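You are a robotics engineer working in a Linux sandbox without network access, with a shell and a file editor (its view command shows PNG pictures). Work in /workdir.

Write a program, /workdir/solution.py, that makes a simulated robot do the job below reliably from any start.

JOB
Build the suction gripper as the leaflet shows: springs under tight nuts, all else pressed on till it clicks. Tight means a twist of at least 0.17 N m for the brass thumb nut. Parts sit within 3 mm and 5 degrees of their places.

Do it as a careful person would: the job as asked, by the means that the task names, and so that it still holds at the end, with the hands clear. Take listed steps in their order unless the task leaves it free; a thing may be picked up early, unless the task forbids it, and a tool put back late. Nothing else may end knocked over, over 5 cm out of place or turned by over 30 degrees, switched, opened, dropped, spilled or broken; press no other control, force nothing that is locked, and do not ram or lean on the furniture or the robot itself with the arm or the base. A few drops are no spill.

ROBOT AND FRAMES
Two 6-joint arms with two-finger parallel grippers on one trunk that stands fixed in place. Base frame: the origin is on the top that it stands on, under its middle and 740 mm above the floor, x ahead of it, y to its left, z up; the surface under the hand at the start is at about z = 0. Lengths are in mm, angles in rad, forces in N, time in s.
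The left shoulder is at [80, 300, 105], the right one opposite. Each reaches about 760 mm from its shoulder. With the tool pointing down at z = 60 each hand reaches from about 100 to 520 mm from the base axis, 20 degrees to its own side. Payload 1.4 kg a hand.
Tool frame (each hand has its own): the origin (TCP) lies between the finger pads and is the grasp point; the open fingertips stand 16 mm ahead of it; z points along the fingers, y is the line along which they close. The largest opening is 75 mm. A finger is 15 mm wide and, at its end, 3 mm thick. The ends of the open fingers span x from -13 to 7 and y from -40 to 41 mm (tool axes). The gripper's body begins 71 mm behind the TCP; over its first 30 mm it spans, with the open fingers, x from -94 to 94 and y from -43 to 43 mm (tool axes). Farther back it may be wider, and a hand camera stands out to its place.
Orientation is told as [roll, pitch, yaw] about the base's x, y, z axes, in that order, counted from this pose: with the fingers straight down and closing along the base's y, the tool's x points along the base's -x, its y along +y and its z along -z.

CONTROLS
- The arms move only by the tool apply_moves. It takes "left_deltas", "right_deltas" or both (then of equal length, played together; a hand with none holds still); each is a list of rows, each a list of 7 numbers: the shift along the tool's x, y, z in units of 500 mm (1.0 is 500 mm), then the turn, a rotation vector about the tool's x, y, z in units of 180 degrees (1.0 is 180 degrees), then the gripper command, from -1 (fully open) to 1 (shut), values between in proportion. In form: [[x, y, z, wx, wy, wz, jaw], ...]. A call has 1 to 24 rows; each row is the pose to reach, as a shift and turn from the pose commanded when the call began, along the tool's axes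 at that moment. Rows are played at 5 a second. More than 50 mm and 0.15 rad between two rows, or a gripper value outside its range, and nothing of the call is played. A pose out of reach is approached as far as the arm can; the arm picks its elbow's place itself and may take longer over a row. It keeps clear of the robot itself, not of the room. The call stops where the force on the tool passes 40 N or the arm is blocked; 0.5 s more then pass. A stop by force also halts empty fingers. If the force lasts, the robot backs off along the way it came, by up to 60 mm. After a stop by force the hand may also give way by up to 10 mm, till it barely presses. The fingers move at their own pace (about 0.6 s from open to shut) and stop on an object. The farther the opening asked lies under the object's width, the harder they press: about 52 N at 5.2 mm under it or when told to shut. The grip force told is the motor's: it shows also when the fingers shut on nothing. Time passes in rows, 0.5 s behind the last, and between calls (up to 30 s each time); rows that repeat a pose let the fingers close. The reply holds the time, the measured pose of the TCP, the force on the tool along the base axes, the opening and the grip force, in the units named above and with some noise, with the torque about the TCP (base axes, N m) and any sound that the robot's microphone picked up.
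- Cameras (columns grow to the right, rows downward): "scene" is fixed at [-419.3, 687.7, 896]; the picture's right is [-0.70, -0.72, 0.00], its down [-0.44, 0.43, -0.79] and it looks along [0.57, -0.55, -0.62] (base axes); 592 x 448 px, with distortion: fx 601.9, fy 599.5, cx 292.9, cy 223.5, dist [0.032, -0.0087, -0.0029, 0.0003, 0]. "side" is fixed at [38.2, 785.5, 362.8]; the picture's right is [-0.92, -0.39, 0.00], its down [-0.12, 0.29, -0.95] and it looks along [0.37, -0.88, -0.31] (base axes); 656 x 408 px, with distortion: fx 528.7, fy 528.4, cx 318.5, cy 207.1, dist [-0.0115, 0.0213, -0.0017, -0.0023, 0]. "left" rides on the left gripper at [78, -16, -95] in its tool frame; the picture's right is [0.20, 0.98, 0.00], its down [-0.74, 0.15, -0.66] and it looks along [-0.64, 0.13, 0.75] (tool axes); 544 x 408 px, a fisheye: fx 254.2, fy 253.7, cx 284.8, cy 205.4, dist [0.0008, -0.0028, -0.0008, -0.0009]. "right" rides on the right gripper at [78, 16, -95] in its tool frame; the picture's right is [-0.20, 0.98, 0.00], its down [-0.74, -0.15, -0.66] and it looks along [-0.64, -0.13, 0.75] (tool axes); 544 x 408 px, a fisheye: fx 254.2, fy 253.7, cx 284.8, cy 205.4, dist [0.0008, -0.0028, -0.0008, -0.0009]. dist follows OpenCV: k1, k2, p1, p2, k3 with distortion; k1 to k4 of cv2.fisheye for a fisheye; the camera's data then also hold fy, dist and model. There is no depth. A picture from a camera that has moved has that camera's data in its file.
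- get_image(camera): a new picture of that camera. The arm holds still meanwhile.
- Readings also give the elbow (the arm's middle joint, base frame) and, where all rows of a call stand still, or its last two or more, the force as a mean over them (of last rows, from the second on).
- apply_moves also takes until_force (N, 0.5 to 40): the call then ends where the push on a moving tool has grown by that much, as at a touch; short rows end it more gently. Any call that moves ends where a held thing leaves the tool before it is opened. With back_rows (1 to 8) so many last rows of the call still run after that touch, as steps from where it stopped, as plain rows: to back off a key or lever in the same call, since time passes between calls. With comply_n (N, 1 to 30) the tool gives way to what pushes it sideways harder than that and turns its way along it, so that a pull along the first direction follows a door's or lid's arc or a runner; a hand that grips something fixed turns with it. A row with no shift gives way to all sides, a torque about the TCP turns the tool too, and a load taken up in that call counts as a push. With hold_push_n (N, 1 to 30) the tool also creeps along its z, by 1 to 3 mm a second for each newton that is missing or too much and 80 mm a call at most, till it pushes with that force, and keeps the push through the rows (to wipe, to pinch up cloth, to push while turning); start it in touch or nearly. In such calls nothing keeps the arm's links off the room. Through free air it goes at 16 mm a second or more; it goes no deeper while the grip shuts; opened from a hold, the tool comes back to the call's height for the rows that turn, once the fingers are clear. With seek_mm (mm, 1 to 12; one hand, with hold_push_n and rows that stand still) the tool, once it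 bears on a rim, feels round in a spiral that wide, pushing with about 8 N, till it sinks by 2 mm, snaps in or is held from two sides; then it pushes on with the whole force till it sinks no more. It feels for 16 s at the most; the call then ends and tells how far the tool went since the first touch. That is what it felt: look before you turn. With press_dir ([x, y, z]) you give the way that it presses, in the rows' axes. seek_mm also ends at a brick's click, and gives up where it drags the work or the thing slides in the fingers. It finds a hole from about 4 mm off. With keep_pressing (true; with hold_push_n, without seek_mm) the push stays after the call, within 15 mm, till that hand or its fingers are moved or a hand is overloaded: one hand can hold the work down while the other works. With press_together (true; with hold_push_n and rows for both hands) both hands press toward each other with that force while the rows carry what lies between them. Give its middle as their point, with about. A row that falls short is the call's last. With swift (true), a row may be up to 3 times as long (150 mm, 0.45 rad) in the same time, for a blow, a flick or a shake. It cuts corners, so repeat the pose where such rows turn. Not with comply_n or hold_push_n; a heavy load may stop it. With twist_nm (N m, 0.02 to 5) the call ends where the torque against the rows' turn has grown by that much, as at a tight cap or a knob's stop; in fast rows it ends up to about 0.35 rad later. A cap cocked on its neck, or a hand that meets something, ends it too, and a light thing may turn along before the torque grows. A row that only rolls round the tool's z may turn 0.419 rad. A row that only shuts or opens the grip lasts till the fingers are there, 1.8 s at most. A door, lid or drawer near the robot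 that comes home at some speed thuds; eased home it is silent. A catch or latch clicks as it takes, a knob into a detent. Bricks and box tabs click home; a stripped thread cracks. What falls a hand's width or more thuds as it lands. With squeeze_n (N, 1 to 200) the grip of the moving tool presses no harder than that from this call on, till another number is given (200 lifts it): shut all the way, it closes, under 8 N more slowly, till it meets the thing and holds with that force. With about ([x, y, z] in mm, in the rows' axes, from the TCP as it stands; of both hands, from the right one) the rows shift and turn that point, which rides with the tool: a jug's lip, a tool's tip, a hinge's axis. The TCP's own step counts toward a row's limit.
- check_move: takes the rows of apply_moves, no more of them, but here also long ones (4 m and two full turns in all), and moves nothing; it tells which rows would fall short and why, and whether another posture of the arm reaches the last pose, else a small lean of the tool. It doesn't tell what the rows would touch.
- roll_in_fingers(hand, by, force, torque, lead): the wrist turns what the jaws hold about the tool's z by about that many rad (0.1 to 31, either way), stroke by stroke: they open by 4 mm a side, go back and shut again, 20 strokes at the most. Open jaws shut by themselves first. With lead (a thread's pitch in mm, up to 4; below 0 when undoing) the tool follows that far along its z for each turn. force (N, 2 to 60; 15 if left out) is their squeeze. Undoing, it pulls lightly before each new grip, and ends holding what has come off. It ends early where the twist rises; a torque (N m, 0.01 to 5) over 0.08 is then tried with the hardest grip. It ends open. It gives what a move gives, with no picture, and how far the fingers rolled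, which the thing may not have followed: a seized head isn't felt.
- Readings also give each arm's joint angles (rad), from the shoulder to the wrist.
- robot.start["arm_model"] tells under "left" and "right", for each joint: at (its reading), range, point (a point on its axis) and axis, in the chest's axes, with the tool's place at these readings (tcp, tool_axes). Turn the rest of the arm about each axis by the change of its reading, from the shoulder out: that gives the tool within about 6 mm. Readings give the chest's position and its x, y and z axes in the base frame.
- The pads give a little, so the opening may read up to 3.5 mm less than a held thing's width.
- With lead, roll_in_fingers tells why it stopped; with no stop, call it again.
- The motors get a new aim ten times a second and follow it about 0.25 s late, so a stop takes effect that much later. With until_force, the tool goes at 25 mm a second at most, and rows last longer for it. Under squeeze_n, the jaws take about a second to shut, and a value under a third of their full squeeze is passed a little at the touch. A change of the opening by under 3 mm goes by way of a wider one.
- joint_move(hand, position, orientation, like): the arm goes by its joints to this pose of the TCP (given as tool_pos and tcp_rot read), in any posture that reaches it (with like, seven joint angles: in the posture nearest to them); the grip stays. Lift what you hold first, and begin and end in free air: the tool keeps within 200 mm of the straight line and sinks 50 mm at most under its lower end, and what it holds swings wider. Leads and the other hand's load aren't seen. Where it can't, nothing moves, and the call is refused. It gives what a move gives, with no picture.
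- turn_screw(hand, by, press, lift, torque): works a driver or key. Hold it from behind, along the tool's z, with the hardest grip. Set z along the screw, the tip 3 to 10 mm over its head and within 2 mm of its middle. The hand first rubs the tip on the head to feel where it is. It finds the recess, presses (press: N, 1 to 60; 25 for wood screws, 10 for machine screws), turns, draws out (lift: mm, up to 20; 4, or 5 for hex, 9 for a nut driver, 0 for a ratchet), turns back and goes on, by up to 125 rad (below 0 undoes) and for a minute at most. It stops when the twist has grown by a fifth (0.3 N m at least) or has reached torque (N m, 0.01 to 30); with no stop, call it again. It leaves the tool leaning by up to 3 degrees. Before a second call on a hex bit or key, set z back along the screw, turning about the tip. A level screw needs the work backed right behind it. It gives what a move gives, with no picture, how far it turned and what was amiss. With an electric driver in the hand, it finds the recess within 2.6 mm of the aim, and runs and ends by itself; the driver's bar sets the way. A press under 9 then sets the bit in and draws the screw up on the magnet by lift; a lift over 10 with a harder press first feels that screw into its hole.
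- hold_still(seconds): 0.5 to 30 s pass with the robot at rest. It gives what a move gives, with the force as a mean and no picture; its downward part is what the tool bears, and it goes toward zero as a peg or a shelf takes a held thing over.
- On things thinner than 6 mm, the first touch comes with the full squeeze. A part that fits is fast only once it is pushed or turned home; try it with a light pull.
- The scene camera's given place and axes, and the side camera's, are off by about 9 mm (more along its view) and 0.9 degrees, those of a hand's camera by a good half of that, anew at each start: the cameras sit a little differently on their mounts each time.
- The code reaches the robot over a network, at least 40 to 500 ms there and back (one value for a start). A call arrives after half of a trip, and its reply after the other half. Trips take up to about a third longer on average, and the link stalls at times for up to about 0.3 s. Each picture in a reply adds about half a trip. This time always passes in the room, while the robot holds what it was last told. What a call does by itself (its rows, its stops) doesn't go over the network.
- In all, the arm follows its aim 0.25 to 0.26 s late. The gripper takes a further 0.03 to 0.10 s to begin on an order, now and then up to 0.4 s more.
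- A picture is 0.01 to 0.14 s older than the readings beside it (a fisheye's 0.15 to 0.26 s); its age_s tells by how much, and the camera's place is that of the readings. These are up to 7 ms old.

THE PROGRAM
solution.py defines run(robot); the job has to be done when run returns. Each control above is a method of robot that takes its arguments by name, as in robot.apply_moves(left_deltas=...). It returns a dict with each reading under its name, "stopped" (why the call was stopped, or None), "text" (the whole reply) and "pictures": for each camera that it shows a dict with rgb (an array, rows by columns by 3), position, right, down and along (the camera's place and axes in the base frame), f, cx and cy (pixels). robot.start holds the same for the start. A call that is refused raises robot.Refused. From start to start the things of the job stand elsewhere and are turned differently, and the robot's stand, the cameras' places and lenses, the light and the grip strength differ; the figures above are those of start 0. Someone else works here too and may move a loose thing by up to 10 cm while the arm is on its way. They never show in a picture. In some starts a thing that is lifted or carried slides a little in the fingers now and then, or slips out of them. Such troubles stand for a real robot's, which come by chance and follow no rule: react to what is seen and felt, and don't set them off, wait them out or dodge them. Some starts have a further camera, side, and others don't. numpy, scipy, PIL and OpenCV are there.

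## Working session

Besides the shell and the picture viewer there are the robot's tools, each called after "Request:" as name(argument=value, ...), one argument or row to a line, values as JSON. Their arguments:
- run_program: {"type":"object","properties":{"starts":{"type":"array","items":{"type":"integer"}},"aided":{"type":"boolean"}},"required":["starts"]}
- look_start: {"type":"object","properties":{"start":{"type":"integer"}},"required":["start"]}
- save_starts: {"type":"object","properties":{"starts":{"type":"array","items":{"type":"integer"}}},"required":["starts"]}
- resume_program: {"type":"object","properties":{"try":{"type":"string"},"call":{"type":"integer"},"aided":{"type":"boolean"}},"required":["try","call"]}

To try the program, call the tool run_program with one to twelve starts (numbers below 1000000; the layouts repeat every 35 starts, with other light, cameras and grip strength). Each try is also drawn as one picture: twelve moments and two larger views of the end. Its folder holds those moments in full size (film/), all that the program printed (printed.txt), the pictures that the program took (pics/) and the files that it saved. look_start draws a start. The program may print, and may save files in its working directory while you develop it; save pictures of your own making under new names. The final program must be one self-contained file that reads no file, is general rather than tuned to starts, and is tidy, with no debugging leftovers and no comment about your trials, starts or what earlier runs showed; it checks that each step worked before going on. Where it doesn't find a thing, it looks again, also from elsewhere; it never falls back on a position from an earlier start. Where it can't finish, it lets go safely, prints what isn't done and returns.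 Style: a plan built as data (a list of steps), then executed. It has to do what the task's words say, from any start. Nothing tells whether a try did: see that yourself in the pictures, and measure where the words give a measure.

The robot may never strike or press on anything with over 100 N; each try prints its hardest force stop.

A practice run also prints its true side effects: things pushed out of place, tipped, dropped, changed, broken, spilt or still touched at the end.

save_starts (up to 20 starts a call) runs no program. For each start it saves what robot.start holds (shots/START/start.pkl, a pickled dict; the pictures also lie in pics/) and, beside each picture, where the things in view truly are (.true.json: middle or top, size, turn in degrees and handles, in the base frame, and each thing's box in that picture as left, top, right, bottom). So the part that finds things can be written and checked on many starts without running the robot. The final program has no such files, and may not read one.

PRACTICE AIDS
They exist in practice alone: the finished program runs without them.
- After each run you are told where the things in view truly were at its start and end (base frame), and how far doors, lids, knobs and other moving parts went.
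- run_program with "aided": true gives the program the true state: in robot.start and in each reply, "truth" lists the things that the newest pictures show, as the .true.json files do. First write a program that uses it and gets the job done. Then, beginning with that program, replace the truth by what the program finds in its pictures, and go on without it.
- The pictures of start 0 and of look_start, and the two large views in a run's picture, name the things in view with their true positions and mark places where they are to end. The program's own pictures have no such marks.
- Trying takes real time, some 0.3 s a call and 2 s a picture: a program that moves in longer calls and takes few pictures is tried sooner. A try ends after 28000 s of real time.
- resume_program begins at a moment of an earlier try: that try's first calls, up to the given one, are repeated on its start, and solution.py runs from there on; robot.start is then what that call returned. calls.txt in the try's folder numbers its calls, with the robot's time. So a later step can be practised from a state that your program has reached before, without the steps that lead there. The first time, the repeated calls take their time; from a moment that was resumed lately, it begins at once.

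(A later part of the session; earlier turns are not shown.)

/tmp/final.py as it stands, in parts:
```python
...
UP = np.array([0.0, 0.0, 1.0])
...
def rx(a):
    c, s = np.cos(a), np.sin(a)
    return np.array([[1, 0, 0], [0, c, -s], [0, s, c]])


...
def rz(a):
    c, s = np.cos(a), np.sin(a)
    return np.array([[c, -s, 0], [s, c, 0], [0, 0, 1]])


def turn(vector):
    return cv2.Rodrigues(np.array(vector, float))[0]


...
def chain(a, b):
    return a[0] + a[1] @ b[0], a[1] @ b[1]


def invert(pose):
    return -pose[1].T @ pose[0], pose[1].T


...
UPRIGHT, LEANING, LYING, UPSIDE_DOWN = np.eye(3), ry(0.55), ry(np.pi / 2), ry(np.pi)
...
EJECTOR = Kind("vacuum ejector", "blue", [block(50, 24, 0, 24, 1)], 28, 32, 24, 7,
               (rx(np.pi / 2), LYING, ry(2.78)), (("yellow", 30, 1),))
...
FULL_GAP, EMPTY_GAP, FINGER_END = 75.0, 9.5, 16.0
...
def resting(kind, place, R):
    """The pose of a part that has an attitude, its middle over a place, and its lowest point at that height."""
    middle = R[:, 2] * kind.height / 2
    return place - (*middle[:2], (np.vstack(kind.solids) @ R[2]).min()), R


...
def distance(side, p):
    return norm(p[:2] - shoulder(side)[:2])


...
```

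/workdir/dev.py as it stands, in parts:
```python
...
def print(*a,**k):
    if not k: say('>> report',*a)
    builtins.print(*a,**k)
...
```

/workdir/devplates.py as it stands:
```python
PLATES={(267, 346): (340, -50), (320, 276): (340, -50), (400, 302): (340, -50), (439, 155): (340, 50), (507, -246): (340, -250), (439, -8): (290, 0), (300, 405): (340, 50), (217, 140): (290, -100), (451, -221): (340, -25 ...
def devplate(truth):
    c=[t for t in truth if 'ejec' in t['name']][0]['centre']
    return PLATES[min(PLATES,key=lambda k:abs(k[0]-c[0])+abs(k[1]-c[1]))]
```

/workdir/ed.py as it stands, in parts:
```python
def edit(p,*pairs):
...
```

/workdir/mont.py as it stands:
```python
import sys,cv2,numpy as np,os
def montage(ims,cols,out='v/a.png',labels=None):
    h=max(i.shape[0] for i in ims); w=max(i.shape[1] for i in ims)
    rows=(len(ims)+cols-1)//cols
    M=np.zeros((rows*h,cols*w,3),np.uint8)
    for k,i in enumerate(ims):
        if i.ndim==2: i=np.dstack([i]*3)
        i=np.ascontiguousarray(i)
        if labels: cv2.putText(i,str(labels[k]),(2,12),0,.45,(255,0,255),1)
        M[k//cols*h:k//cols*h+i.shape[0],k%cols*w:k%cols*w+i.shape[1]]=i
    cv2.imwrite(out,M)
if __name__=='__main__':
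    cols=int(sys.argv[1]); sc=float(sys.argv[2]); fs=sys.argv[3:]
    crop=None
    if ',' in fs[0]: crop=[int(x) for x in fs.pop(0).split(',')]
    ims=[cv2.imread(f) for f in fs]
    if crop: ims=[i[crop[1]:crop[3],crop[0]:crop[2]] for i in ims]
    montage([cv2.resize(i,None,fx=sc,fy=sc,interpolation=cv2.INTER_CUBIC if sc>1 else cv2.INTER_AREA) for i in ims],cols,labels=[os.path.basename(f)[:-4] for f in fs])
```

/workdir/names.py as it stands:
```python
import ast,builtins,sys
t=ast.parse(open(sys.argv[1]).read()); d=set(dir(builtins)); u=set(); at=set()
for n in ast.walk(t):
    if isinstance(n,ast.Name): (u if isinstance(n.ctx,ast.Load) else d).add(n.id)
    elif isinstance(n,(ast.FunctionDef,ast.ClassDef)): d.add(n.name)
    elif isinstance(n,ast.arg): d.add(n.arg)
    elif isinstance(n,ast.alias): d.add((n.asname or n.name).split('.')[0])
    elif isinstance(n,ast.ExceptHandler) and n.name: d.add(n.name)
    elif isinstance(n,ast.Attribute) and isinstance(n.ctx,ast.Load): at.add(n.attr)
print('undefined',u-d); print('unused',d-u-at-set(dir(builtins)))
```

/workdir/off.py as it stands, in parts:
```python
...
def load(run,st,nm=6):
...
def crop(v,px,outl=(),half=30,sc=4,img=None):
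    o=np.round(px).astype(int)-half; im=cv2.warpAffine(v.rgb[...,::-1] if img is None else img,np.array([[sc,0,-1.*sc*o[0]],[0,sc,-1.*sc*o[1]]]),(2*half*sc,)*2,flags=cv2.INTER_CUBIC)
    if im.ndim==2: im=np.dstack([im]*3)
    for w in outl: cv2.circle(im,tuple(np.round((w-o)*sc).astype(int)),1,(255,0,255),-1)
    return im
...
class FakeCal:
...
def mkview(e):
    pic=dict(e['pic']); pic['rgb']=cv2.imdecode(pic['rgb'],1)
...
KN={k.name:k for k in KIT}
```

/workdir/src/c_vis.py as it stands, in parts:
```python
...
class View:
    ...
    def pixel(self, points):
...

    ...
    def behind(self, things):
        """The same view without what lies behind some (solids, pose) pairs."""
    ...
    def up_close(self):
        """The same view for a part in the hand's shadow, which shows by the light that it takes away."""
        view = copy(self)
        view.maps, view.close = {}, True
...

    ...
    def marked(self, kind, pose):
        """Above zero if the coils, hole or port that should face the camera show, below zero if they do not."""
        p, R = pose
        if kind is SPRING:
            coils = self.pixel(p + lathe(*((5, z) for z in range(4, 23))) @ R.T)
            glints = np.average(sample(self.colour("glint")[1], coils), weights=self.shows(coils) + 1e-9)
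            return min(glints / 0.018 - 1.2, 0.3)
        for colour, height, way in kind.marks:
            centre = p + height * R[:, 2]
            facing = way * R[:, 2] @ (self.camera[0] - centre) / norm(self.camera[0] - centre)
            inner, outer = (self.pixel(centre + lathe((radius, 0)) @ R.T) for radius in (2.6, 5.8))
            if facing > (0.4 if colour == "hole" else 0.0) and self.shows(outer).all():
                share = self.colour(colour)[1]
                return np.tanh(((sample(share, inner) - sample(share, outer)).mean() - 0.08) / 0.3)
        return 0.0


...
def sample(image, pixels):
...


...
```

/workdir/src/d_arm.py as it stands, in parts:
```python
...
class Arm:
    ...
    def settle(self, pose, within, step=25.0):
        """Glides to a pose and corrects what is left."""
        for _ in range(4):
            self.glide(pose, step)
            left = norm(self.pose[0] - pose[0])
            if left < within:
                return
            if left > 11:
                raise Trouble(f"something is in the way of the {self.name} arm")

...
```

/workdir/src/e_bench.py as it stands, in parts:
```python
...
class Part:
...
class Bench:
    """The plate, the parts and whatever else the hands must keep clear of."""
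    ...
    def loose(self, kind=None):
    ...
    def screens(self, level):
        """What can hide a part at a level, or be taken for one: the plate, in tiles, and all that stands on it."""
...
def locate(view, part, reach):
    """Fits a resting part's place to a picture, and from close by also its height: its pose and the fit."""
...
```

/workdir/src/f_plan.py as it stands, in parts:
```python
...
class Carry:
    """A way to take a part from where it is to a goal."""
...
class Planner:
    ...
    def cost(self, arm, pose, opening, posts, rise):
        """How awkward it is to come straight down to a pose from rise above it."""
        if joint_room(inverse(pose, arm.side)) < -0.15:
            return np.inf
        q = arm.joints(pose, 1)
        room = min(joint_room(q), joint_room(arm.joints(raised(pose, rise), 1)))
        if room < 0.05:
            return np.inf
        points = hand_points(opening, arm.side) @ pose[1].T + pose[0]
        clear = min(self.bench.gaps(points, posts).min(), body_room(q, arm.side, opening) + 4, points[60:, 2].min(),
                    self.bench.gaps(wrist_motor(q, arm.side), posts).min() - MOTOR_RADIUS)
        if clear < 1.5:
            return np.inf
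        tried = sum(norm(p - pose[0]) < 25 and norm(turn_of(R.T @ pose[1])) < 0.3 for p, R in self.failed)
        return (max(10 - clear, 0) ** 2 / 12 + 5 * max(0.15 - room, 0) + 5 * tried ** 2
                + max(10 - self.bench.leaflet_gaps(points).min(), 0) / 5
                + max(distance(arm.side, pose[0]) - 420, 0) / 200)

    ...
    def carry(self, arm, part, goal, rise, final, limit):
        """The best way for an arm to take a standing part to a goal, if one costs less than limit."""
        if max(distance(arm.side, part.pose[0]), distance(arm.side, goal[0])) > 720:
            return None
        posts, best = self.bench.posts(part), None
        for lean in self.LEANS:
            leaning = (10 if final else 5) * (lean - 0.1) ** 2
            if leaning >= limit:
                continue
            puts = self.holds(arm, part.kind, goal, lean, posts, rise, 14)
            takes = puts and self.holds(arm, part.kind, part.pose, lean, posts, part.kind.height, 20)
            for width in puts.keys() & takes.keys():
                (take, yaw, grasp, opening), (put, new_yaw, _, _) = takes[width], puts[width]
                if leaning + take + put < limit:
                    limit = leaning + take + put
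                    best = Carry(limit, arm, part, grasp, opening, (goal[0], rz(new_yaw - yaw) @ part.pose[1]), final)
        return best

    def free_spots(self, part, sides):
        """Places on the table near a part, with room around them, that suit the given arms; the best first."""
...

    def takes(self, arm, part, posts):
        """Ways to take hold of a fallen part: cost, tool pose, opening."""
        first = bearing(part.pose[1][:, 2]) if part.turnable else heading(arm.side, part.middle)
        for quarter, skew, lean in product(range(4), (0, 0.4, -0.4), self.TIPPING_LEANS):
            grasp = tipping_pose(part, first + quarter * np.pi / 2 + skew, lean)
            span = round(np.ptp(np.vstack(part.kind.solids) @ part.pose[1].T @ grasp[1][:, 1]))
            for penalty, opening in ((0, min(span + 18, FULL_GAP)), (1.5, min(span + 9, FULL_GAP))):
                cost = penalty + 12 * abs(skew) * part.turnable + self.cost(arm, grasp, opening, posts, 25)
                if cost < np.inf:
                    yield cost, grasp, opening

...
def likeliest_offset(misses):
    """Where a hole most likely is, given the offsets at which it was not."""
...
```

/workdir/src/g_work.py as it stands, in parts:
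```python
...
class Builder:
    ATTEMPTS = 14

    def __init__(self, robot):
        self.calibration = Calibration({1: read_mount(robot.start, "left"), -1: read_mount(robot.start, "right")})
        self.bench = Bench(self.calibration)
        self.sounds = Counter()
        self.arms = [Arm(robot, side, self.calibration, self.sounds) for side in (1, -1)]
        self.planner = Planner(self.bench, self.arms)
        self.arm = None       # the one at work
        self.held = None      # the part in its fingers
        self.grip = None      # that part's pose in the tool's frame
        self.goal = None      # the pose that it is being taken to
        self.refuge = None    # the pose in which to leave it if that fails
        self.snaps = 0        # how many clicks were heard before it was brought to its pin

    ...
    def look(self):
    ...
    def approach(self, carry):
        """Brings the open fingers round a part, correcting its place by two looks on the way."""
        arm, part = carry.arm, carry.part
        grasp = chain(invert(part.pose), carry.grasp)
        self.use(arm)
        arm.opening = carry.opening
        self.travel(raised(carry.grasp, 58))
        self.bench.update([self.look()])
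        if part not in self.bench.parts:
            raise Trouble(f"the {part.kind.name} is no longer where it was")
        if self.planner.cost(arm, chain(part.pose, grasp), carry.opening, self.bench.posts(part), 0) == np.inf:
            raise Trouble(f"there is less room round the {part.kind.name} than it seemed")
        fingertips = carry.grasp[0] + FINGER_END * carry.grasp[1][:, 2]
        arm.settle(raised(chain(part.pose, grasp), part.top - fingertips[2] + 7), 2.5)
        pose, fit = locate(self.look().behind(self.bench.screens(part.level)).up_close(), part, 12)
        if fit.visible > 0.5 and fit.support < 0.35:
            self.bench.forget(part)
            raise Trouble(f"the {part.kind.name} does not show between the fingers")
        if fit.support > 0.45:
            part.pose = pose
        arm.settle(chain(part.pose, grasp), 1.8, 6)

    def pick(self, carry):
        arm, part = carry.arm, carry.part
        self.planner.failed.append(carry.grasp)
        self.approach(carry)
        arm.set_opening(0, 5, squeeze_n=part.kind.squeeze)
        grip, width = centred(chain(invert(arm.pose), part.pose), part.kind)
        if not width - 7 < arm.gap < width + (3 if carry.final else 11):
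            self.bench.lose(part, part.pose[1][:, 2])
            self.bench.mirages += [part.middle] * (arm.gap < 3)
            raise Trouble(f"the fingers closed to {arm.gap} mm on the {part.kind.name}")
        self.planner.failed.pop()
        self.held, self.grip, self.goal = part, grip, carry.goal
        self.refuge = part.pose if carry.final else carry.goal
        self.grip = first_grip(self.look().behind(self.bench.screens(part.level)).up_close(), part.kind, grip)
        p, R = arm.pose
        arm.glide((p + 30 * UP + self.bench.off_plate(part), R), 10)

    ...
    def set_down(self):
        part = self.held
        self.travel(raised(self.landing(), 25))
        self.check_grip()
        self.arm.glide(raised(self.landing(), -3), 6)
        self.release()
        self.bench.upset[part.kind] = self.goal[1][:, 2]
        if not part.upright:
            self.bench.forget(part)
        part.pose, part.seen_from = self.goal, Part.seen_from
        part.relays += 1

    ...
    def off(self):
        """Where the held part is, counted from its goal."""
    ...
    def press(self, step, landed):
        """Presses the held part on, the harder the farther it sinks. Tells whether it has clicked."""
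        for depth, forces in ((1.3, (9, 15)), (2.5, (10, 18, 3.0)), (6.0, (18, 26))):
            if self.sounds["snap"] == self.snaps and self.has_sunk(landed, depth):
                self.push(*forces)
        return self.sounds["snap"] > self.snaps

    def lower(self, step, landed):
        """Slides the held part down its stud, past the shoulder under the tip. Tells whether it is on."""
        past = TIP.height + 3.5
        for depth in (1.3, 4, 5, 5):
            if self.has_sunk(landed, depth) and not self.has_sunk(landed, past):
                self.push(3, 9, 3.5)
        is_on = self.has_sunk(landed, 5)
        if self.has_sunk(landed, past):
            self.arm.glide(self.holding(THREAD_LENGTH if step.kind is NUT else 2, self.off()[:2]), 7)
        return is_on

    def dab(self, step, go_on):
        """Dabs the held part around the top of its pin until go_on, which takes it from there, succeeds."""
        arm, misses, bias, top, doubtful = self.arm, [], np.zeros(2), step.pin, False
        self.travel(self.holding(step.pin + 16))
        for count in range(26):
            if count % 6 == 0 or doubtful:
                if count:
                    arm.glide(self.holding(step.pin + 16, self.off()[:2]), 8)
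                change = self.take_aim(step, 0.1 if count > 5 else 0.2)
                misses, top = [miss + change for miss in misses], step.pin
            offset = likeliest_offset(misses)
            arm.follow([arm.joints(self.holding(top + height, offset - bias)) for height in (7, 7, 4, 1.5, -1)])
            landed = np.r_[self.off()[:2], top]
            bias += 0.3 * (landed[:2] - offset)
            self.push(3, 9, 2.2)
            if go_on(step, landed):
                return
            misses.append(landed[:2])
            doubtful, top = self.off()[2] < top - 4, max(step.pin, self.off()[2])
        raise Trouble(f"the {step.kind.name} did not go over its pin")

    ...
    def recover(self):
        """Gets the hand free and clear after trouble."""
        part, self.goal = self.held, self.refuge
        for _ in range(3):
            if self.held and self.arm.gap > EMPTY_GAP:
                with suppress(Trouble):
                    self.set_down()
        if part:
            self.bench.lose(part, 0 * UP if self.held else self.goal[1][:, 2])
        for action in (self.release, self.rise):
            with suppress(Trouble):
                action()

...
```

```bash
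cd /workdir && cat > e.py <<'E'
from ed import edit
edit('src/f_plan.py','''                + max(distance(arm.side, pose[0]) - 420, 0) / 200)''','''                + max(distance(arm.side, pose[0]) - 420, 0) / 200 + 4 * max(0.8 - q[2], 0))''')
edit('src/d_arm.py','left > 11:','left > 15:')
edit('src/g_work.py','''        pose, fit = locate(self.look().behind(self.bench.screens(part.level)).up_close(), part, 12)
        if fit.visible > 0.5 and fit.support < 0.35:
''','''        view = self.look().behind(self.bench.screens(part.level))
        pose, fit = locate(view.up_close(), part, 12)
        if fit.visible > 0.5 and fit.support < 0.35 and locate(view, part, 12)[1].support < 0.5:
''')
E
python3 e.py; cat > sh1.sh <<'E'
f=$1; n=$(grep -n "$2" $f | sed -n ${3:-1}p | cut -d: -f1); a=$(head -$n $f | grep -n ">> fetch" | tail -1 | cut -d: -f1); sed -n "${a},$((n+${4:-0}))p" $f | grep -v "SETTLE" | sed 's/lag \[[^]]*\] //; s/ M \[[^]]*\]//' | cut -c1-140
E
sh sh1.sh runs/029_start28/out.txt "ejector has shifted" 1 10 | grep -v "push15\|follow6"; echo ......; sh sh1.sh runs/029_start28/out.txt "ejector did not go" 1 12 | grep -v "push15\|follow6"
```

```text
>> fetch vacuum ejector at (0, 24) on the plate 162s cpu 11
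carry left vacuum ejector [444.31  39.95  -0.  ] cost 1.5 lean 0.20 70 [338.65 -25.47  50.  ] True
>> pick 162s cpu 11
   follow14 r 173.6 p [ 251.5 -461.3  174.8] F [-1.3  1.7 -2.1] gap 32.2 0.0  
   before regain l 99.1 p [249.2 460.9 175.2] F [-2.1 -0.6 -2.2] gap 74.9 0.1  
   regain l 174.4 p [251.4 464.1 176.8] F [0.6 1.2 1. ] gap 74.9 0.0  
   follow19 l 179.3 p [439.1  40.7  80.9] F [ 3.2 -2.   0.6] gap 70.2 0.0  
look 32 approach 1 [-1.16 -0.27 -0.54]
   follow3 l 181.1 p [438.5  40.4  48.3] F [-1.   0.9  1.6] gap 70.2 0.0  
look 33 approach 1 [-0.39 -0.31  0.12]
   follow2 l 184.3 p [441.3  37.1  26.7] F [-1.4  1.6 -0.4] gap 70.2 0.1  
   follow2 l 185.3 p [439.1  38.5  22.9] F [ 1.2 -0.9  0. ] gap 70.2 0.0  
   set_op5 l 187.9 p [439.2  38.5  21. ] F [ 0.8 -0.1  2.8] gap 49.1 31.4  
look 34 pick 0 [0.02 0.01 0.  ]
   follow5 l 189.8 p [439.9  37.7  53.9] F [-0.6  0.5 -0.6] gap 49.1 31.4  
>> put_on vacuum ejector at (0, 24) on the plate 177s cpu 12
   follow16 l 193.9 p [331.8 -25.7  91.4] F [ 1.7 -2.4  0.4] gap 49.1 32.1  
look 35 check_grip 5 [-1.22 -0.1  -0.33]
grip vacuum ejector [-1.4  -0.07 22.48] tilt 0.2 true-est [0.26 0.27 0.67] tilt 0 yaw -90.0
push (3, 9, 2.2) from [-2.44  0.68  4.5 ] off [-3.41  0.45  4.56]
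   push5 l 201.5 p [330.  -25.6  75.3] F [ 2.1 -2.7 17.1] gap 49.1 32.0  
push (9, 15) from [-3.41  0.45  4.56] off [-2.95 -0.06  3.48]
push (10, 18, 3.0) from [-2.95 -0.06  3.48] off [-3.43  0.12  2.67]
   follow4 l 206.8 p [329.4 -25.5  95.7] F [-0.5 -0.2 -1.8] gap 49.1 32.0  
look 36 check_grip 5 [ 0.64  0.19 -0.04]
grip vacuum ejector [ 1.42 -0.09 26.48] tilt 13.6 true-est [-8.93  0.81  3.99] tilt 32 yaw -90.0
>> report Trying again, as the vacuum ejector has shifted in the fingers.
>> recover 193s cpu 12
>> set_down 193s cpu 12
   follow15 l 211.4 p [431.2  36.4  45.2] F [0.  0.4 0.9] gap 49.1 31.9  
look 37 check_grip 1 [ 0.81  1.11 -0.35]
grip vacuum ejector [ 1.42 -0.09 26.48] tilt 0.7 true-est [-9.8  -0.66  1.85] tilt 45 yaw -85.0
   follow5 l 213.3 p [434.1  39.   26.4] F [-0.8 -0.6  8.4] gap 49.1 32.1  
   releas1 l 214.2 p [434.2  39.   27.3] F [ 0.2 -0.6  2.9] gap 49.1 32.1  
   set_op2 l 215.4 p [434.2  39.1  27.3] F [ 0.6 -0.7 -1.1] gap 64.6 0.0  
   follow9 l 217.9 p [434.5  38.3 145.9] F [-2.7  2.4 -2.3] gap 64.6 0.2  
>> study 200s cpu 12
......
>> fetch vacuum ejector at (0, 24) on the plate 218s cpu 15
carry left vacuum ejector [426.47  37.81   0.  ] cost 1.4 lean 0.10 70 [338.6  -25.74  50.  ] True
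>> pick 218s cpu 15
   follow14 l 249.3 p [420.4  36.   78.8] F [ 2.3 -1.1  1.2] gap 69.4 0.1  
look 43 approach 2 [ 0.07  0.48 -0.08]
   follow3 l 250.9 p [422.7  38.   48.5] F [ 3.5 -2.2  0.6] gap 69.4 0.1  
look 44 approach 2 [-1.85 -1.45  0.89]
   set_op5 l 255.5 p [422.2  36.1  23.7] F [-1.1  0.2  4.7] gap 49.6 32.9  
look 45 pick 1 [-0.19 -0.07 -0.11]
   follow5 l 257.4 p [429.   34.3  54.3] F [-2.9  1.9 -0.4] gap 49.6 33.0  
>> put_on vacuum ejector at (0, 24) on the plate 229s cpu 15
   follow16 l 261.7 p [332.9 -27.6  95.5] F [ 1.7 -2.6  0.2] gap 49.6 32.8  
look 46 check_grip 5 [-0.3   0.04 -0.12]
grip vacuum ejector [-2.23 -0.01 24.05] tilt 0.4 true-est [-3.54 -0.07 -4.69] tilt 90 yaw -91.0
push (3, 9, 2.2) from [-1.95 -0.38  8.55] off [-2.22 -0.37  7.74]
push (3, 9, 2.2) from [-1.4   0.27  8.35] off [-1.31  0.1   7.55]
push (3, 9, 2.2) from [1.9  0.02 8.46] off [1.48 0.32 7.58]
push (3, 9, 2.2) from [ 1.08 -0.23  8.68] off [0.59 0.23 7.79]
push (3, 9, 2.2) from [-0.56  1.63  8.5 ] off [-0.9   2.17  8.  ]
push (3, 9, 2.2) from [ 0.05 -0.13  8.63] off [-0.49  0.47  7.68]
   follow3 l 296.7 p [334.  -25.9  98. ] F [-2.   2.  -1.3] gap 49.6 33.6  
look 47 check_grip 5 [ 1.64 -0.01  0.62]
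grip vacuum ejector [-2.34  0.01 24.17] tilt 0.5 true-est [-4.63  0.34 -2.82] tilt 90 yaw -90.0
push (3, 9, 2.2) from [-0.58  0.94  8.96] off [-0.99  1.76  7.77]
push (3, 9, 2.2) from [-1.8  -0.98  8.74] off [-1.96 -1.    7.94]
push (3, 9, 2.2) from [-0.13 -0.88  8.98] off [-0.34 -0.66  8.1 ]
push (3, 9, 2.2) from [-1.42  0.17  8.73] off [-1.88  0.63  7.86]
push (3, 9, 2.2) from [-0.52 -1.55  8.95] off [-0.47 -1.29  8.07]
push (3, 9, 2.2) from [-0.57  0.52  8.91] off [-1.04  0.69  7.94]
   follow3 l 332.1 p [333.  -25.   94.7] F [-1.8  1.9 -1.9] gap 49.6 33.2  
look 48 check_grip 5 [-0.76 -0.45 -0.84]
grip vacuum ejector [-2.39  0.02 24.19] tilt 0.2 true-est [-5.14  0.88 -3.07] tilt 90 yaw -91.0
push (3, 9, 2.2) from [1.48 0.36 8.31] off [1.19 0.58 7.17]
push (3, 9, 2.2) from [0.48 2.12 8.33] off [-0.22  2.12  6.98]
push (3, 9, 2.2) from [-0.77  2.2   8.53] off [-1.15  2.52  7.28]
push (3, 9, 2.2) from [ 1.49 -1.95  8.44] off [ 1.55 -1.54  7.13]
push (3, 9, 2.2) from [1.47 2.14 8.34] off [0.85 2.14 7.01]
push (3, 9, 2.2) from [ 2.27 -2.89  8.26] off [ 2.21 -2.07  7.23]
   follow3 l 367.4 p [336.2 -27.9  96.3] F [-1.8  3.1 -2.2] gap 49.6 33.0  
look 49 check_grip 5 [1.1  0.18 0.05]
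grip vacuum ejector [-2.47  0.05 24.23] tilt 0.3 true-est [-5.35  1.07 -2.56] tilt 90 yaw -90.0
push (3, 9, 2.2) from [-3.64  1.46  8.09] off [-4.09  1.54  7.17]
push (3, 9, 2.2) from [-2.29  1.39  8.45] off [-2.82  1.49  7.09]
push (3, 9, 2.2) from [-1.43  1.81  8.08] off [-2.06  2.    6.9 ]
push (3, 9, 2.2) from [-2.22  0.48  8.42] off [-2.67  0.92  7.27]
push (3, 9, 2.2) from [-1.2  -1.35  8.41] off [-1.35 -0.57  7.18]
push (3, 9, 2.2) from [ 0.79 -2.98  8.48] off [ 0.22 -2.48  6.95]
   follow4 l 402.6 p [333.9 -28.3  97.3] F [-2.7  1.6 -2.1] gap 49.6 33.6  
look 50 check_grip 5 [-0.2   0.34  0.09]
grip vacuum ejector [-2.58  0.02 24.21] tilt 0.1 true-est [-4.91  0.37 -3.57] tilt 90 yaw -90.0
push (3, 9, 2.2) from [-1.52 -1.42  8.59] off [-1.69 -0.82  7.06]
push (3, 9, 2.2) from [-0.57 -2.78  8.56] off [-3.88  1.05  7.45]
>> report Trying again, as the vacuum ejector did not go over its pin.
>> recover 348s cpu 17
>> set_down 348s cpu 17
   follow16 l 417.9 p [414.2  40.9  72.6] F [1.9 0.  8.8] gap 49.6 33.2  
look 51 check_grip 1 [-0.28  0.33 -0.49]
grip vacuum ejector [-2.27 -0.2  23.44] tilt 0.3 true-est [-4.31 -0.43 -3.01] tilt 89 yaw -84.0
   follow10 l 420.9 p [415.3  41.   66.5] F [ 0.7  1.6 23. ] gap 49.6 33.0  
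   releas1 l 421.9 p [415.1  41.   70.2] F [-1.4  1.1  0.5] gap 49.8 33.0  
   set_op2 l 423.2 p [415.4  40.8  70.5] F [-0.7  1.3 -1. ] gap 64.7 0.0  
>> study 357s cpu 17
   follow25 l 433.1 p [445.5  70.4 106.2] F [ 0.2 -0.5  1. ] gap 74.5 0.1  
look 52 pictures 3 [ 0.19 -0.27  0.3 ]
```

```bash
cd /workdir && for s in 20 29; do sh sh1.sh runs/029_start$s/out.txt "cup did not go" 1 0 | grep "^carry\|^grip\|^push" | sed 's/push (3, 9, 2.2) //' | head -24; done; cat > t41.py <<'E'
from off import *
E=pickle.load(open('runs/029_start28/views.pkl','rb')); ims=[];lab=[]
V=[mkview(E[n]) for n in range(38,43)]; b=Bench(FakeCal(V[-1].e['plate'])); b.parts=[Part(KN[n],p,s) for n,p,s in E[43]['parts']]
p=b.loose(EJECTOR)[0]
for v in V:
    w=v.behind(b.screens(0)); o=[]
    for R in(UPRIGHT,rx(np.pi/2),rx(-np.pi/2)):
        c=p.pose[0]+12*UP; R=p.pose[1]@R; q=Part(EJECTOR,(c-12*R[:,2],R)); pose,f=locate(w,q,8); o.append('%.2f/%.2f m%.2f'%(f.support,f.visible,w.marked(EJECTOR,pose)))
    print(o); ims.append(crop(v,v.pixel(p.middle),(),50,3)); lab.append('')
montage(ims,5,labels=lab)
E
timeout 100 python3 t41.py
```

```text
carry right suction cup [352.13 -85.12   0.  ] cost 2.2 lean -0.15 56 [383.34 -34.99  94.  ] True
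grip suction cup [-2.79  0.59 28.92] tilt 0.2 true-est [-1.65  2.7  -5.32] tilt 1 yaw -172.0
from [-1.16 -0.03 12.25] off [-1.98 -0.15 11.92]
from [-1.13 -0.43 12.46] off [-1.66 -0.26 11.61]
from [ 0.1   0.64 12.45] off [ 0.63  1.83 11.61]
from [ 1.82  0.36 12.26] off [ 1.27  0.34 11.72]
from [ 1.44 -1.81 12.98] off [ 0.51 -1.67 10.43]
from [ 1.76 -2.47 11.88] off [ 0.33 -1.68  9.93]
grip suction cup [-0.86  0.39 29.89] tilt 0.1 true-est [-1.27  1.28 -3.41] tilt 2 yaw -164.0
from [-0.22 -1.2  11.51] off [-1.46 -0.87 10.91]
from [ 1.07 -0.04 11.99] off [-0.07  0.37 10.78]
from [-0.45 -0.54 11.8 ] off [-1.39 -0.6  11.  ]
from [ 0.03 -0.29 12.03] off [-0.95  0.2  10.89]
from [-0.54  0.61 12.12] off [-1.89  1.51 10.88]
from [ 0.15  2.27 11.8 ] off [-1.21  2.87 10.97]
grip suction cup [-0.75  0.43 29.72] tilt 0.3 true-est [-1.16  1.62 -3.93] tilt 2 yaw -164.0
from [-1.93  0.21 11.96] off [-3.09  0.1  11.32]
from [-0.1   1.03 12.44] off [-1.13  1.54 11.5 ]
from [-1.64 -0.05 12.25] off [-2.61  0.28 11.21]
from [-2.31 -1.68 12.08] off [-3.69 -1.06 11.32]
from [-2.32  2.43 12.52] off [-3.29  2.98 11.37]
from [-0.02  4.24 12.11] off [-0.81  4.66 11.47]
grip suction cup [-0.7   0.45 29.68] tilt 0.2 true-est [-1.36  1.87 -4.05] tilt 2 yaw -164.0
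from [ 0.1   2.32 12.18] off [-1.98  3.36 11.33]
carry right suction cup [ 277.33 -293.37    0.  ] cost 0.3 lean -0.00 56 [ 294.65 -235.92   94.  ] True
grip suction cup [-1.86  0.29 26.92] tilt 0.9 true-est [ 1.17  0.71 -3.02] tilt 1 yaw -107.0
from [-1.27 -0.59  9.45] off [-1.23 -0.62  8.25]
from [-1.1  -0.42  9.28] off [-1.   -0.41  7.78]
from [-1.   -0.38  8.2 ] off [-1.   -0.38  7.3 ]
from [-0.87 -0.38  7.65] off [-1.16 -0.52  6.82]
from [-0.92 -0.48  9.35] off [-1.15 -0.55  7.92]
from [-0.75 -0.44  7.99] off [-0.84 -0.46  7.14]
grip suction cup [-1.94  0.26 27.08] tilt 0.2 true-est [ 1.37  1.14 -3.38] tilt 1 yaw -107.0
from [ 4.53  2.42 10.79] off [ 4.48  2.39 10.59]
from [ 3.71  2.75 11.1 ] off [ 3.77  2.99 10.4 ]
from [ 1.79  2.39 10.8 ] off [ 1.8   2.53 10.88]
from [ 0.34  2.15 11.11] off [ 0.44  2.16 10.59]
from [ 2.15 -0.4  10.81] off [ 2.15 -0.37 10.51]
from [-0.38 -0.66 10.58] off [-0.42 -0.57  9.27]
grip suction cup [-2.01  0.27 27.12] tilt 0.1 true-est [ 1.27  0.66 -3.14] tilt 1 yaw -107.0
from [-0.12 -0.82  9.45] off [-0.41 -0.22  8.24]
from [-0.28 -0.26  9.59] off [-0.2  -0.27  8.49]
from [-0.08 -0.8  10.25] off [-0.07 -0.16  8.89]
from [-0.59 -0.18 10.06] off [-0.35 -0.2   8.73]
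from [-1.27  1.58 10.57] off [-1.25  1.34 10.43]
from [ 1.18 -2.58 10.56] off [ 1.18 -2.49 10.26]
grip suction cup [-1.92  0.23 26.93] tilt 0.3 true-est [ 1.57  0.24 -2.52] tilt 1 yaw -107.0
from [ 2.09  0.37 11.05] off [ 2.25  0.   10.94]
['0.92/1.00 m0.43', '0.92/1.00 m-0.22', '0.92/1.00 m0.00']
['0.92/1.00 m-0.13', '0.92/1.00 m0.00', '0.93/1.00 m0.00']
['1.00/0.66 m-0.43', '1.00/0.66 m0.00', '1.00/0.66 m0.00']
['1.00/0.29 m0.00', '1.00/0.29 m0.00', '1.00/0.29 m0.00']
['0.95/0.61 m-0.43', '0.95/0.61 m0.00', '0.95/0.61 m0.00']
```

View /workdir/v/a.png

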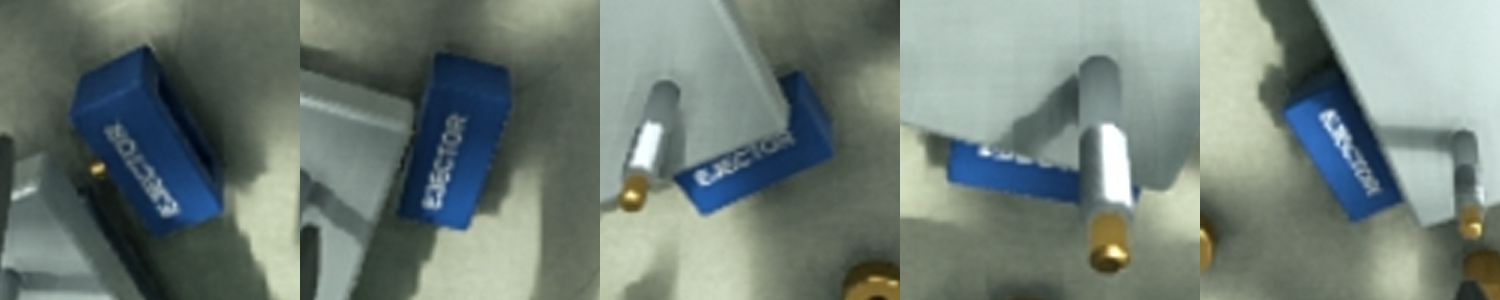

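```bash
cd /workdir && cat > e.py <<'E'
from ed import edit
edit('src/c_vis.py','''                return np.tanh(((sample(share, inner) - sample(share, outer)).mean() - 0.08) / 0.3)
''','''                contrast = sample(share, inner) - sample(share, outer) * (colour == "hole")
                return np.tanh((contrast.mean() - 0.08) / 0.3)
''')
edit('src/f_plan.py','''                if leaning + take + put < limit:
                    limit = leaning + take + put
                    best = Carry(limit, arm, part, grasp, opening, (goal[0], rz(new_yaw - yaw) @ part.pose[1]), final)
''','''                cost = leaning + take + put + 3 * (final and width > part.kind.width)
                if cost < limit:
                    turned = goal[0], rz(new_yaw - yaw) @ part.pose[1]
                    limit, best = cost, Carry(cost, arm, part, grasp, opening, turned, final)
''','''    def takes(self, arm, part, posts):''','''    def refuge(self, arm, part, grip, R):
        """The easiest pose in which to leave a held part on the table, with a given attitude but any turn."""
        posts = self.bench.posts(part)
        poses = [resting(part.kind, spot, rz(yaw) @ R)
                 for spot, yaw in product(self.free_spots(part, {arm.side}), np.arange(12) * np.pi / 6)]
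        return min(poses, key=lambda pose: self.cost(arm, chain(pose, invert(grip)), FULL_GAP, posts, 25))

    def takes(self, arm, part, posts):''')
edit('src/g_work.py','''        self.refuge = None    # the pose in which to leave it if that fails
''','','''        self.refuge = part.pose if carry.final else carry.goal
''','','''        part, self.goal = self.held, self.refuge
        for _ in range(3):
            if self.held and self.arm.gap > EMPTY_GAP:
''','''        part = self.held
        for _ in range(3):
            if self.held and self.arm.gap > EMPTY_GAP:
                self.goal = self.planner.refuge(self.arm, part, self.grip, self.goal[1])
''',
'''        arm, misses, bias, top, doubtful = self.arm, [], np.zeros(2), step.pin, False
''','''        arm, rests, bias, doubtful = self.arm, [], np.zeros(2), False
''','''                misses, top = [miss + change for miss in misses], step.pin
            offset = likeliest_offset(misses)
''','''                rests = [rest + (*change, 0) for rest in rests]
            # Where it has rested lower than elsewhere, it may have been in the hole's mouth.
            top = max([step.pin] + [rest[2] for rest in rests])
            offset = likeliest_offset([rest[:2] for rest in rests if rest[2] > top - self.DIP])
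''','''            misses.append(landed[:2])
            doubtful, top = self.off()[2] < top - 4, max(step.pin, self.off()[2])
''','''            height = self.off()[2]
            rests.append(landed if height < top - self.DIP else np.r_[landed[:2], height])
            doubtful = height < top - 4
''','((1.3, (9, 15)),','((self.DIP, (9, 15)),','for depth in (1.3, 4, 5, 5):','for depth in (self.DIP, 4, 5, 5):',
'''    ATTEMPTS = 14
''','''    ATTEMPTS = 14
    DIP = 1.3    # a part that sinks this far may have found its pin
''',
'''        self.arm = None       # the one at work
        self.held = None      # the part in its fingers
        self.grip = None      # that part's pose in the tool's frame
        self.goal = None      # the pose that it is being taken to
        self.snaps = 0        # how''','''        self.arm = None     # the one at work
        self.held = None    # the part in its fingers
        self.grip = None    # that part's pose in the tool's frame
        self.goal = None    # the pose that it is being taken to
        self.snaps = 0      # how''')
E
python3 e.py; timeout 100 python3 t41.py; timeout 300 python3 t34.py '02[89]' ejector | cut -c1-50 | tr '\n' ';'; echo; sh sh1.sh runs/029_start28/out.txt "nut has shifted" 1 0 | grep "^carry\|^grip\|^push" | sed 's/push (3, 9, 2.2) //' | head -24; python3 st.py 029 | tail -14 | cut -c1-200
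```

```text
['0.92/1.00 m-0.96', '0.92/1.00 m-0.63', '0.92/1.00 m0.00']
['0.92/1.00 m-0.98', '0.92/1.00 m0.00', '0.93/1.00 m0.00']
['1.00/0.66 m-0.99', '1.00/0.66 m0.00', '1.00/0.66 m0.00']
['1.00/0.29 m0.00', '1.00/0.29 m0.00', '1.00/0.29 m0.00']
['0.95/0.61 m-0.99', '0.95/0.61 m0.00', '0.95/0.61 m0.00']
14 71 vacuum ejector est 0 true 0 [2. 2. 0.] [0. 0;15 59 vacuum ejector est 159 true 160 [ 1. -1.  0.;15 66 vacuum ejector est 159 true 160 [ 0. -1.  0.;15 73 vacuum ejector est 159 true 160 [ 2. -1.  0.;15 80 vacuum ejector est 159 true 160 [ 1. -1.  0.;15 86 vacuum ejector est 159 true 160 [ 1. -1.  0.;15 93 vacuum ejector est 159 true 160 [ 0. -2.  0.;15 99 vacuum ejector est 159 true 160 [-0. -1.  0.;15 106 vacuum ejector est 159 true 160 [-1. -1.  0;15 113 vacuum ejector est 159 true 160 [-0. -0.  0;15 122 vacuum ejector est 90 true 90 [-3.  1. -0.];15 131 vacuum ejector est 0 true 0 [-3. -3. -0.] [;16 40 vacuum ejector est 90 true 90 [ 1. -1. -0.] ;16 49 vacuum ejector est 90 true 90 [ 2. -1. -0.] ;16 57 vacuum ejector est 0 true 0 [-0. -3. -0.] [0;20 36 vacuum ejector est 0 true 0 [ 1. -1.  0.] [0;20 41 vacuum ejector est 0 true 0 [ 1. -1.  0.] [0;28 38 vacuum ejector est 90 true 90 [ 0. -0. -0.] ;28 52 vacuum ejector est 90 true 90 [ 1. -0. -0.] ;28 61 vacuum ejector est 90 true 90 [-0. -1. -0.] ;28 70 vacuum ejector est 0 true 0 [1. 0. 0.] [0. 0;
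carry left brass thumb nut [508.28  51.53   0.  ] cost 0.5 lean 0.20 45 [293.76  35.22  76.  ] True
grip brass thumb nut [ 3.86 -0.54 23.51] tilt 18.6 true-est [ 0.62 -0.08  2.62] tilt 0 yaw 83.0
029_start18 cap:1(0.5,0.6,0.7/0) cap:4(-0.4,-0.9,1.1/1) [vacuum ejector is no longer w 0(-0.4,-0.9,1.1/1)] eje:1(0.6,-0.4,0.9/1) sil:1(1.4,-1.2,-0.9/1) pro:1(-0.6,-0.0,0.1/1) spr:1(-1.1,-0.0,0.7/0) sp
029_start19 cap:1(0.3,-0.3,-0.2/0) cap:1(-0.1,-0.2,0.6/0) eje:2(-0.9,-0.1,0.9/0) sil:1(0.7,0.1,-0.2/0) pro:3(1.0,0.9,-1.5/0) spr:1(0.2,0.1,0.9/0) spr:1(-0.2,0.1,-0.3/0) spr:1(0.8,-0.6,0.2/1) spr:1(-0.
029_start20 cap:2(0.6,0.6,0.3/0) cap:1(0.7,0.2,0.0/1) [vacuum ejector is no longer w 0(0.7,0.2,0.0/1)] [left arm was stopped: stopped 0(0.7,0.2,0.0/1)] eje:1(0.4,0.2,0.6/0) sil:1(0.8,-0.6,-0.6/0) pro:
029_start21 [blanking cap is no longer whe 0()] [right arm was stopped: stoppe 0()] cap:2(0.5,0.8,0.2/0) cap:1(0.1,1.0,-0.1/0) eje:5(0.1,1.9,0.8/1) [thing is in the way of the le 0(0.1,1.9,0.8/1)] [th
029_start22 cap:1(0.6,0.3,0.3/0) cap:1(-0.1,0.2,0.7/0) eje:1(0.2,0.4,1.1/0) sil:1(0.9,0.9,-0.3/0) pro:3(1.1,0.6,-1.0/1) [spring is no longer where it  0(1.1,0.6,-1.0/1)] spr:1(0.2,-0.0,0.7/0) [spring 
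029_start23 cap:1(0.3,0.6,0.5/1) cap:1(1.0,0.1,-0.5/3) eje:2(-0.6,-0.5,0.8/0) sil:1(0.9,0.3,-0.0/0) pro:1(1.3,0.1,-0.5/0) spr:1(0.0,0.2,-0.0/0) spr:1(-0.1,-0.0,0.9/0) spr:2(-0.6,0.1,1.5/1) spr:1(-0.9,
029_start24 cap:1(0.2,-0.3,-0.2/0) cap:1(0.2,0.0,0.1/0) eje:1(0.3,-0.4,0.5/0) sil:1(0.6,0.7,0.1/0) pro:1(1.5,-0.1,-1.0/0) spr:1(0.0,-0.3,0.5/1) spr:1(-0.6,-0.3,0.5/0) spr:1(0.3,0.0,0.0/0) spr:1(0.2,-0
029_start25 cap:1(0.9,1.1,-0.5/0) cap:1(1.2,0.8,-0.5/1) eje:2(-0.1,0.1,0.1/0) sil:1(1.4,0.9,-0.1/0) pro:2(-0.5,-0.7,0.5/0) spr:1(1.0,0.0,0.1/0) spr:1(0.0,-0.1,0.5/1) spr:1(0.9,-0.9,0.6/1) spr:1(0.4,-0
029_start26 cap:3(0.5,0.8,1.2/0) cap:1(-0.1,-0.5,0.1/1) [right arm was stopped: a pose 0(-0.1,-0.5,0.1/1)] eje:1(-0.1,-0.4,1.1/1) sil:1(0.3,-0.6,0.0/0) pro:1(0.3,0.4,-0.9/0) spr:1(0.6,-0.7,0.3/0) spr:
029_start27 cap:1(0.2,0.3,-0.5/1) cap:1(0.3,0.6,-0.8/0) eje:2(-0.0,-0.2,0.6/1) sil:1(-0.5,-0.1,-0.4/0) pro:1(-0.4,0.1,-1.6/1) spr:1(0.7,0.4,-0.2/0) spr:1(-0.1,0.5,0.2/0) spr:1(-0.5,-0.2,1.1/0) spr:1(0
029_start28 cap:1(0.3,-0.0,0.7/0) cap:2(-0.3,-0.3,0.8/1) [vacuum ejector has shifted in 1(-8.9,0.8,4.0/32)] [vacuum ejector did not go ove 26(-4.9,0.4,-3.6/90)] eje:1(0.3,-0.3,1.2/0) sil:1(1.1,-0.7,-0
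029_start29 cap:1(0.5,0.2,-0.4/0) cap:1(0.0,0.4,-0.1/1) eje:1(-0.3,-0.5,0.9/0) sil:1(0.2,0.4,-0.3/0) pro:1(-0.2,0.7,-1.5/0) spr:1(-0.1,0.3,0.2/0) spr:1(0.7,0.4,0.2/0) spr:1(0.2,-0.9,0.1/0) spr:1(-0.1,
```

```bash
cd /workdir && ls && wc -l src/*.py && cat src/*.py > /tmp/final.py && python3 -m py_compile /tmp/final.py && timeout 60 python3 names.py /tmp/final.py; cat mk.sh
```

```text
__pycache__
aim.py
base0.py
calib.pkl
cams0.pkl
dev.py
devhead.py
devplates.py
e.py
e1.py
e1m.py
e2m.py
e3m.py
e4m.py
e4s.py
ed.py
hand.pkl
kin.py
last.sh
lay.py
lin.pkl
m1.py
m2.py
mk.sh
mont.py
names.py
obs.pkl
off.py
pics
plates.pkl
runs
setaim.sh
sh1.sh
shots
solution.py
src
src_v1
src_v2
st.py
st2.py
st3.py
st4.py
start0
t1.py
t10.py
t11.py
t12.py
t13.py
t14.py
t2.py
t20.py
t21.py
t22.py
t23.py
t24.py
t25.py
t26.py
t27.py
t28.py
t29.py
t3.py
t30.py
t31.py
t32.py
t33.py
t34.py
t35.py
t36.py
t37.py
t38.py
t39.py
t4.py
t40.py
t41.py
t5.py
t6.py
t7.py
t8.py
t9.py
v
vis0.py
x1.py
xh.py
   84 src/a_head.py
  171 src/b_things.py
  417 src/c_vis.py
  167 src/d_arm.py
  263 src/e_bench.py
  268 src/f_plan.py
  509 src/g_work.py
 1879 total
undefined set()
unused {'_', '__init__', '__str__'}
cat src/*.py devplates.py devhead.py dev.py "$@" > solution.py; python3 -m py_compile solution.py
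```

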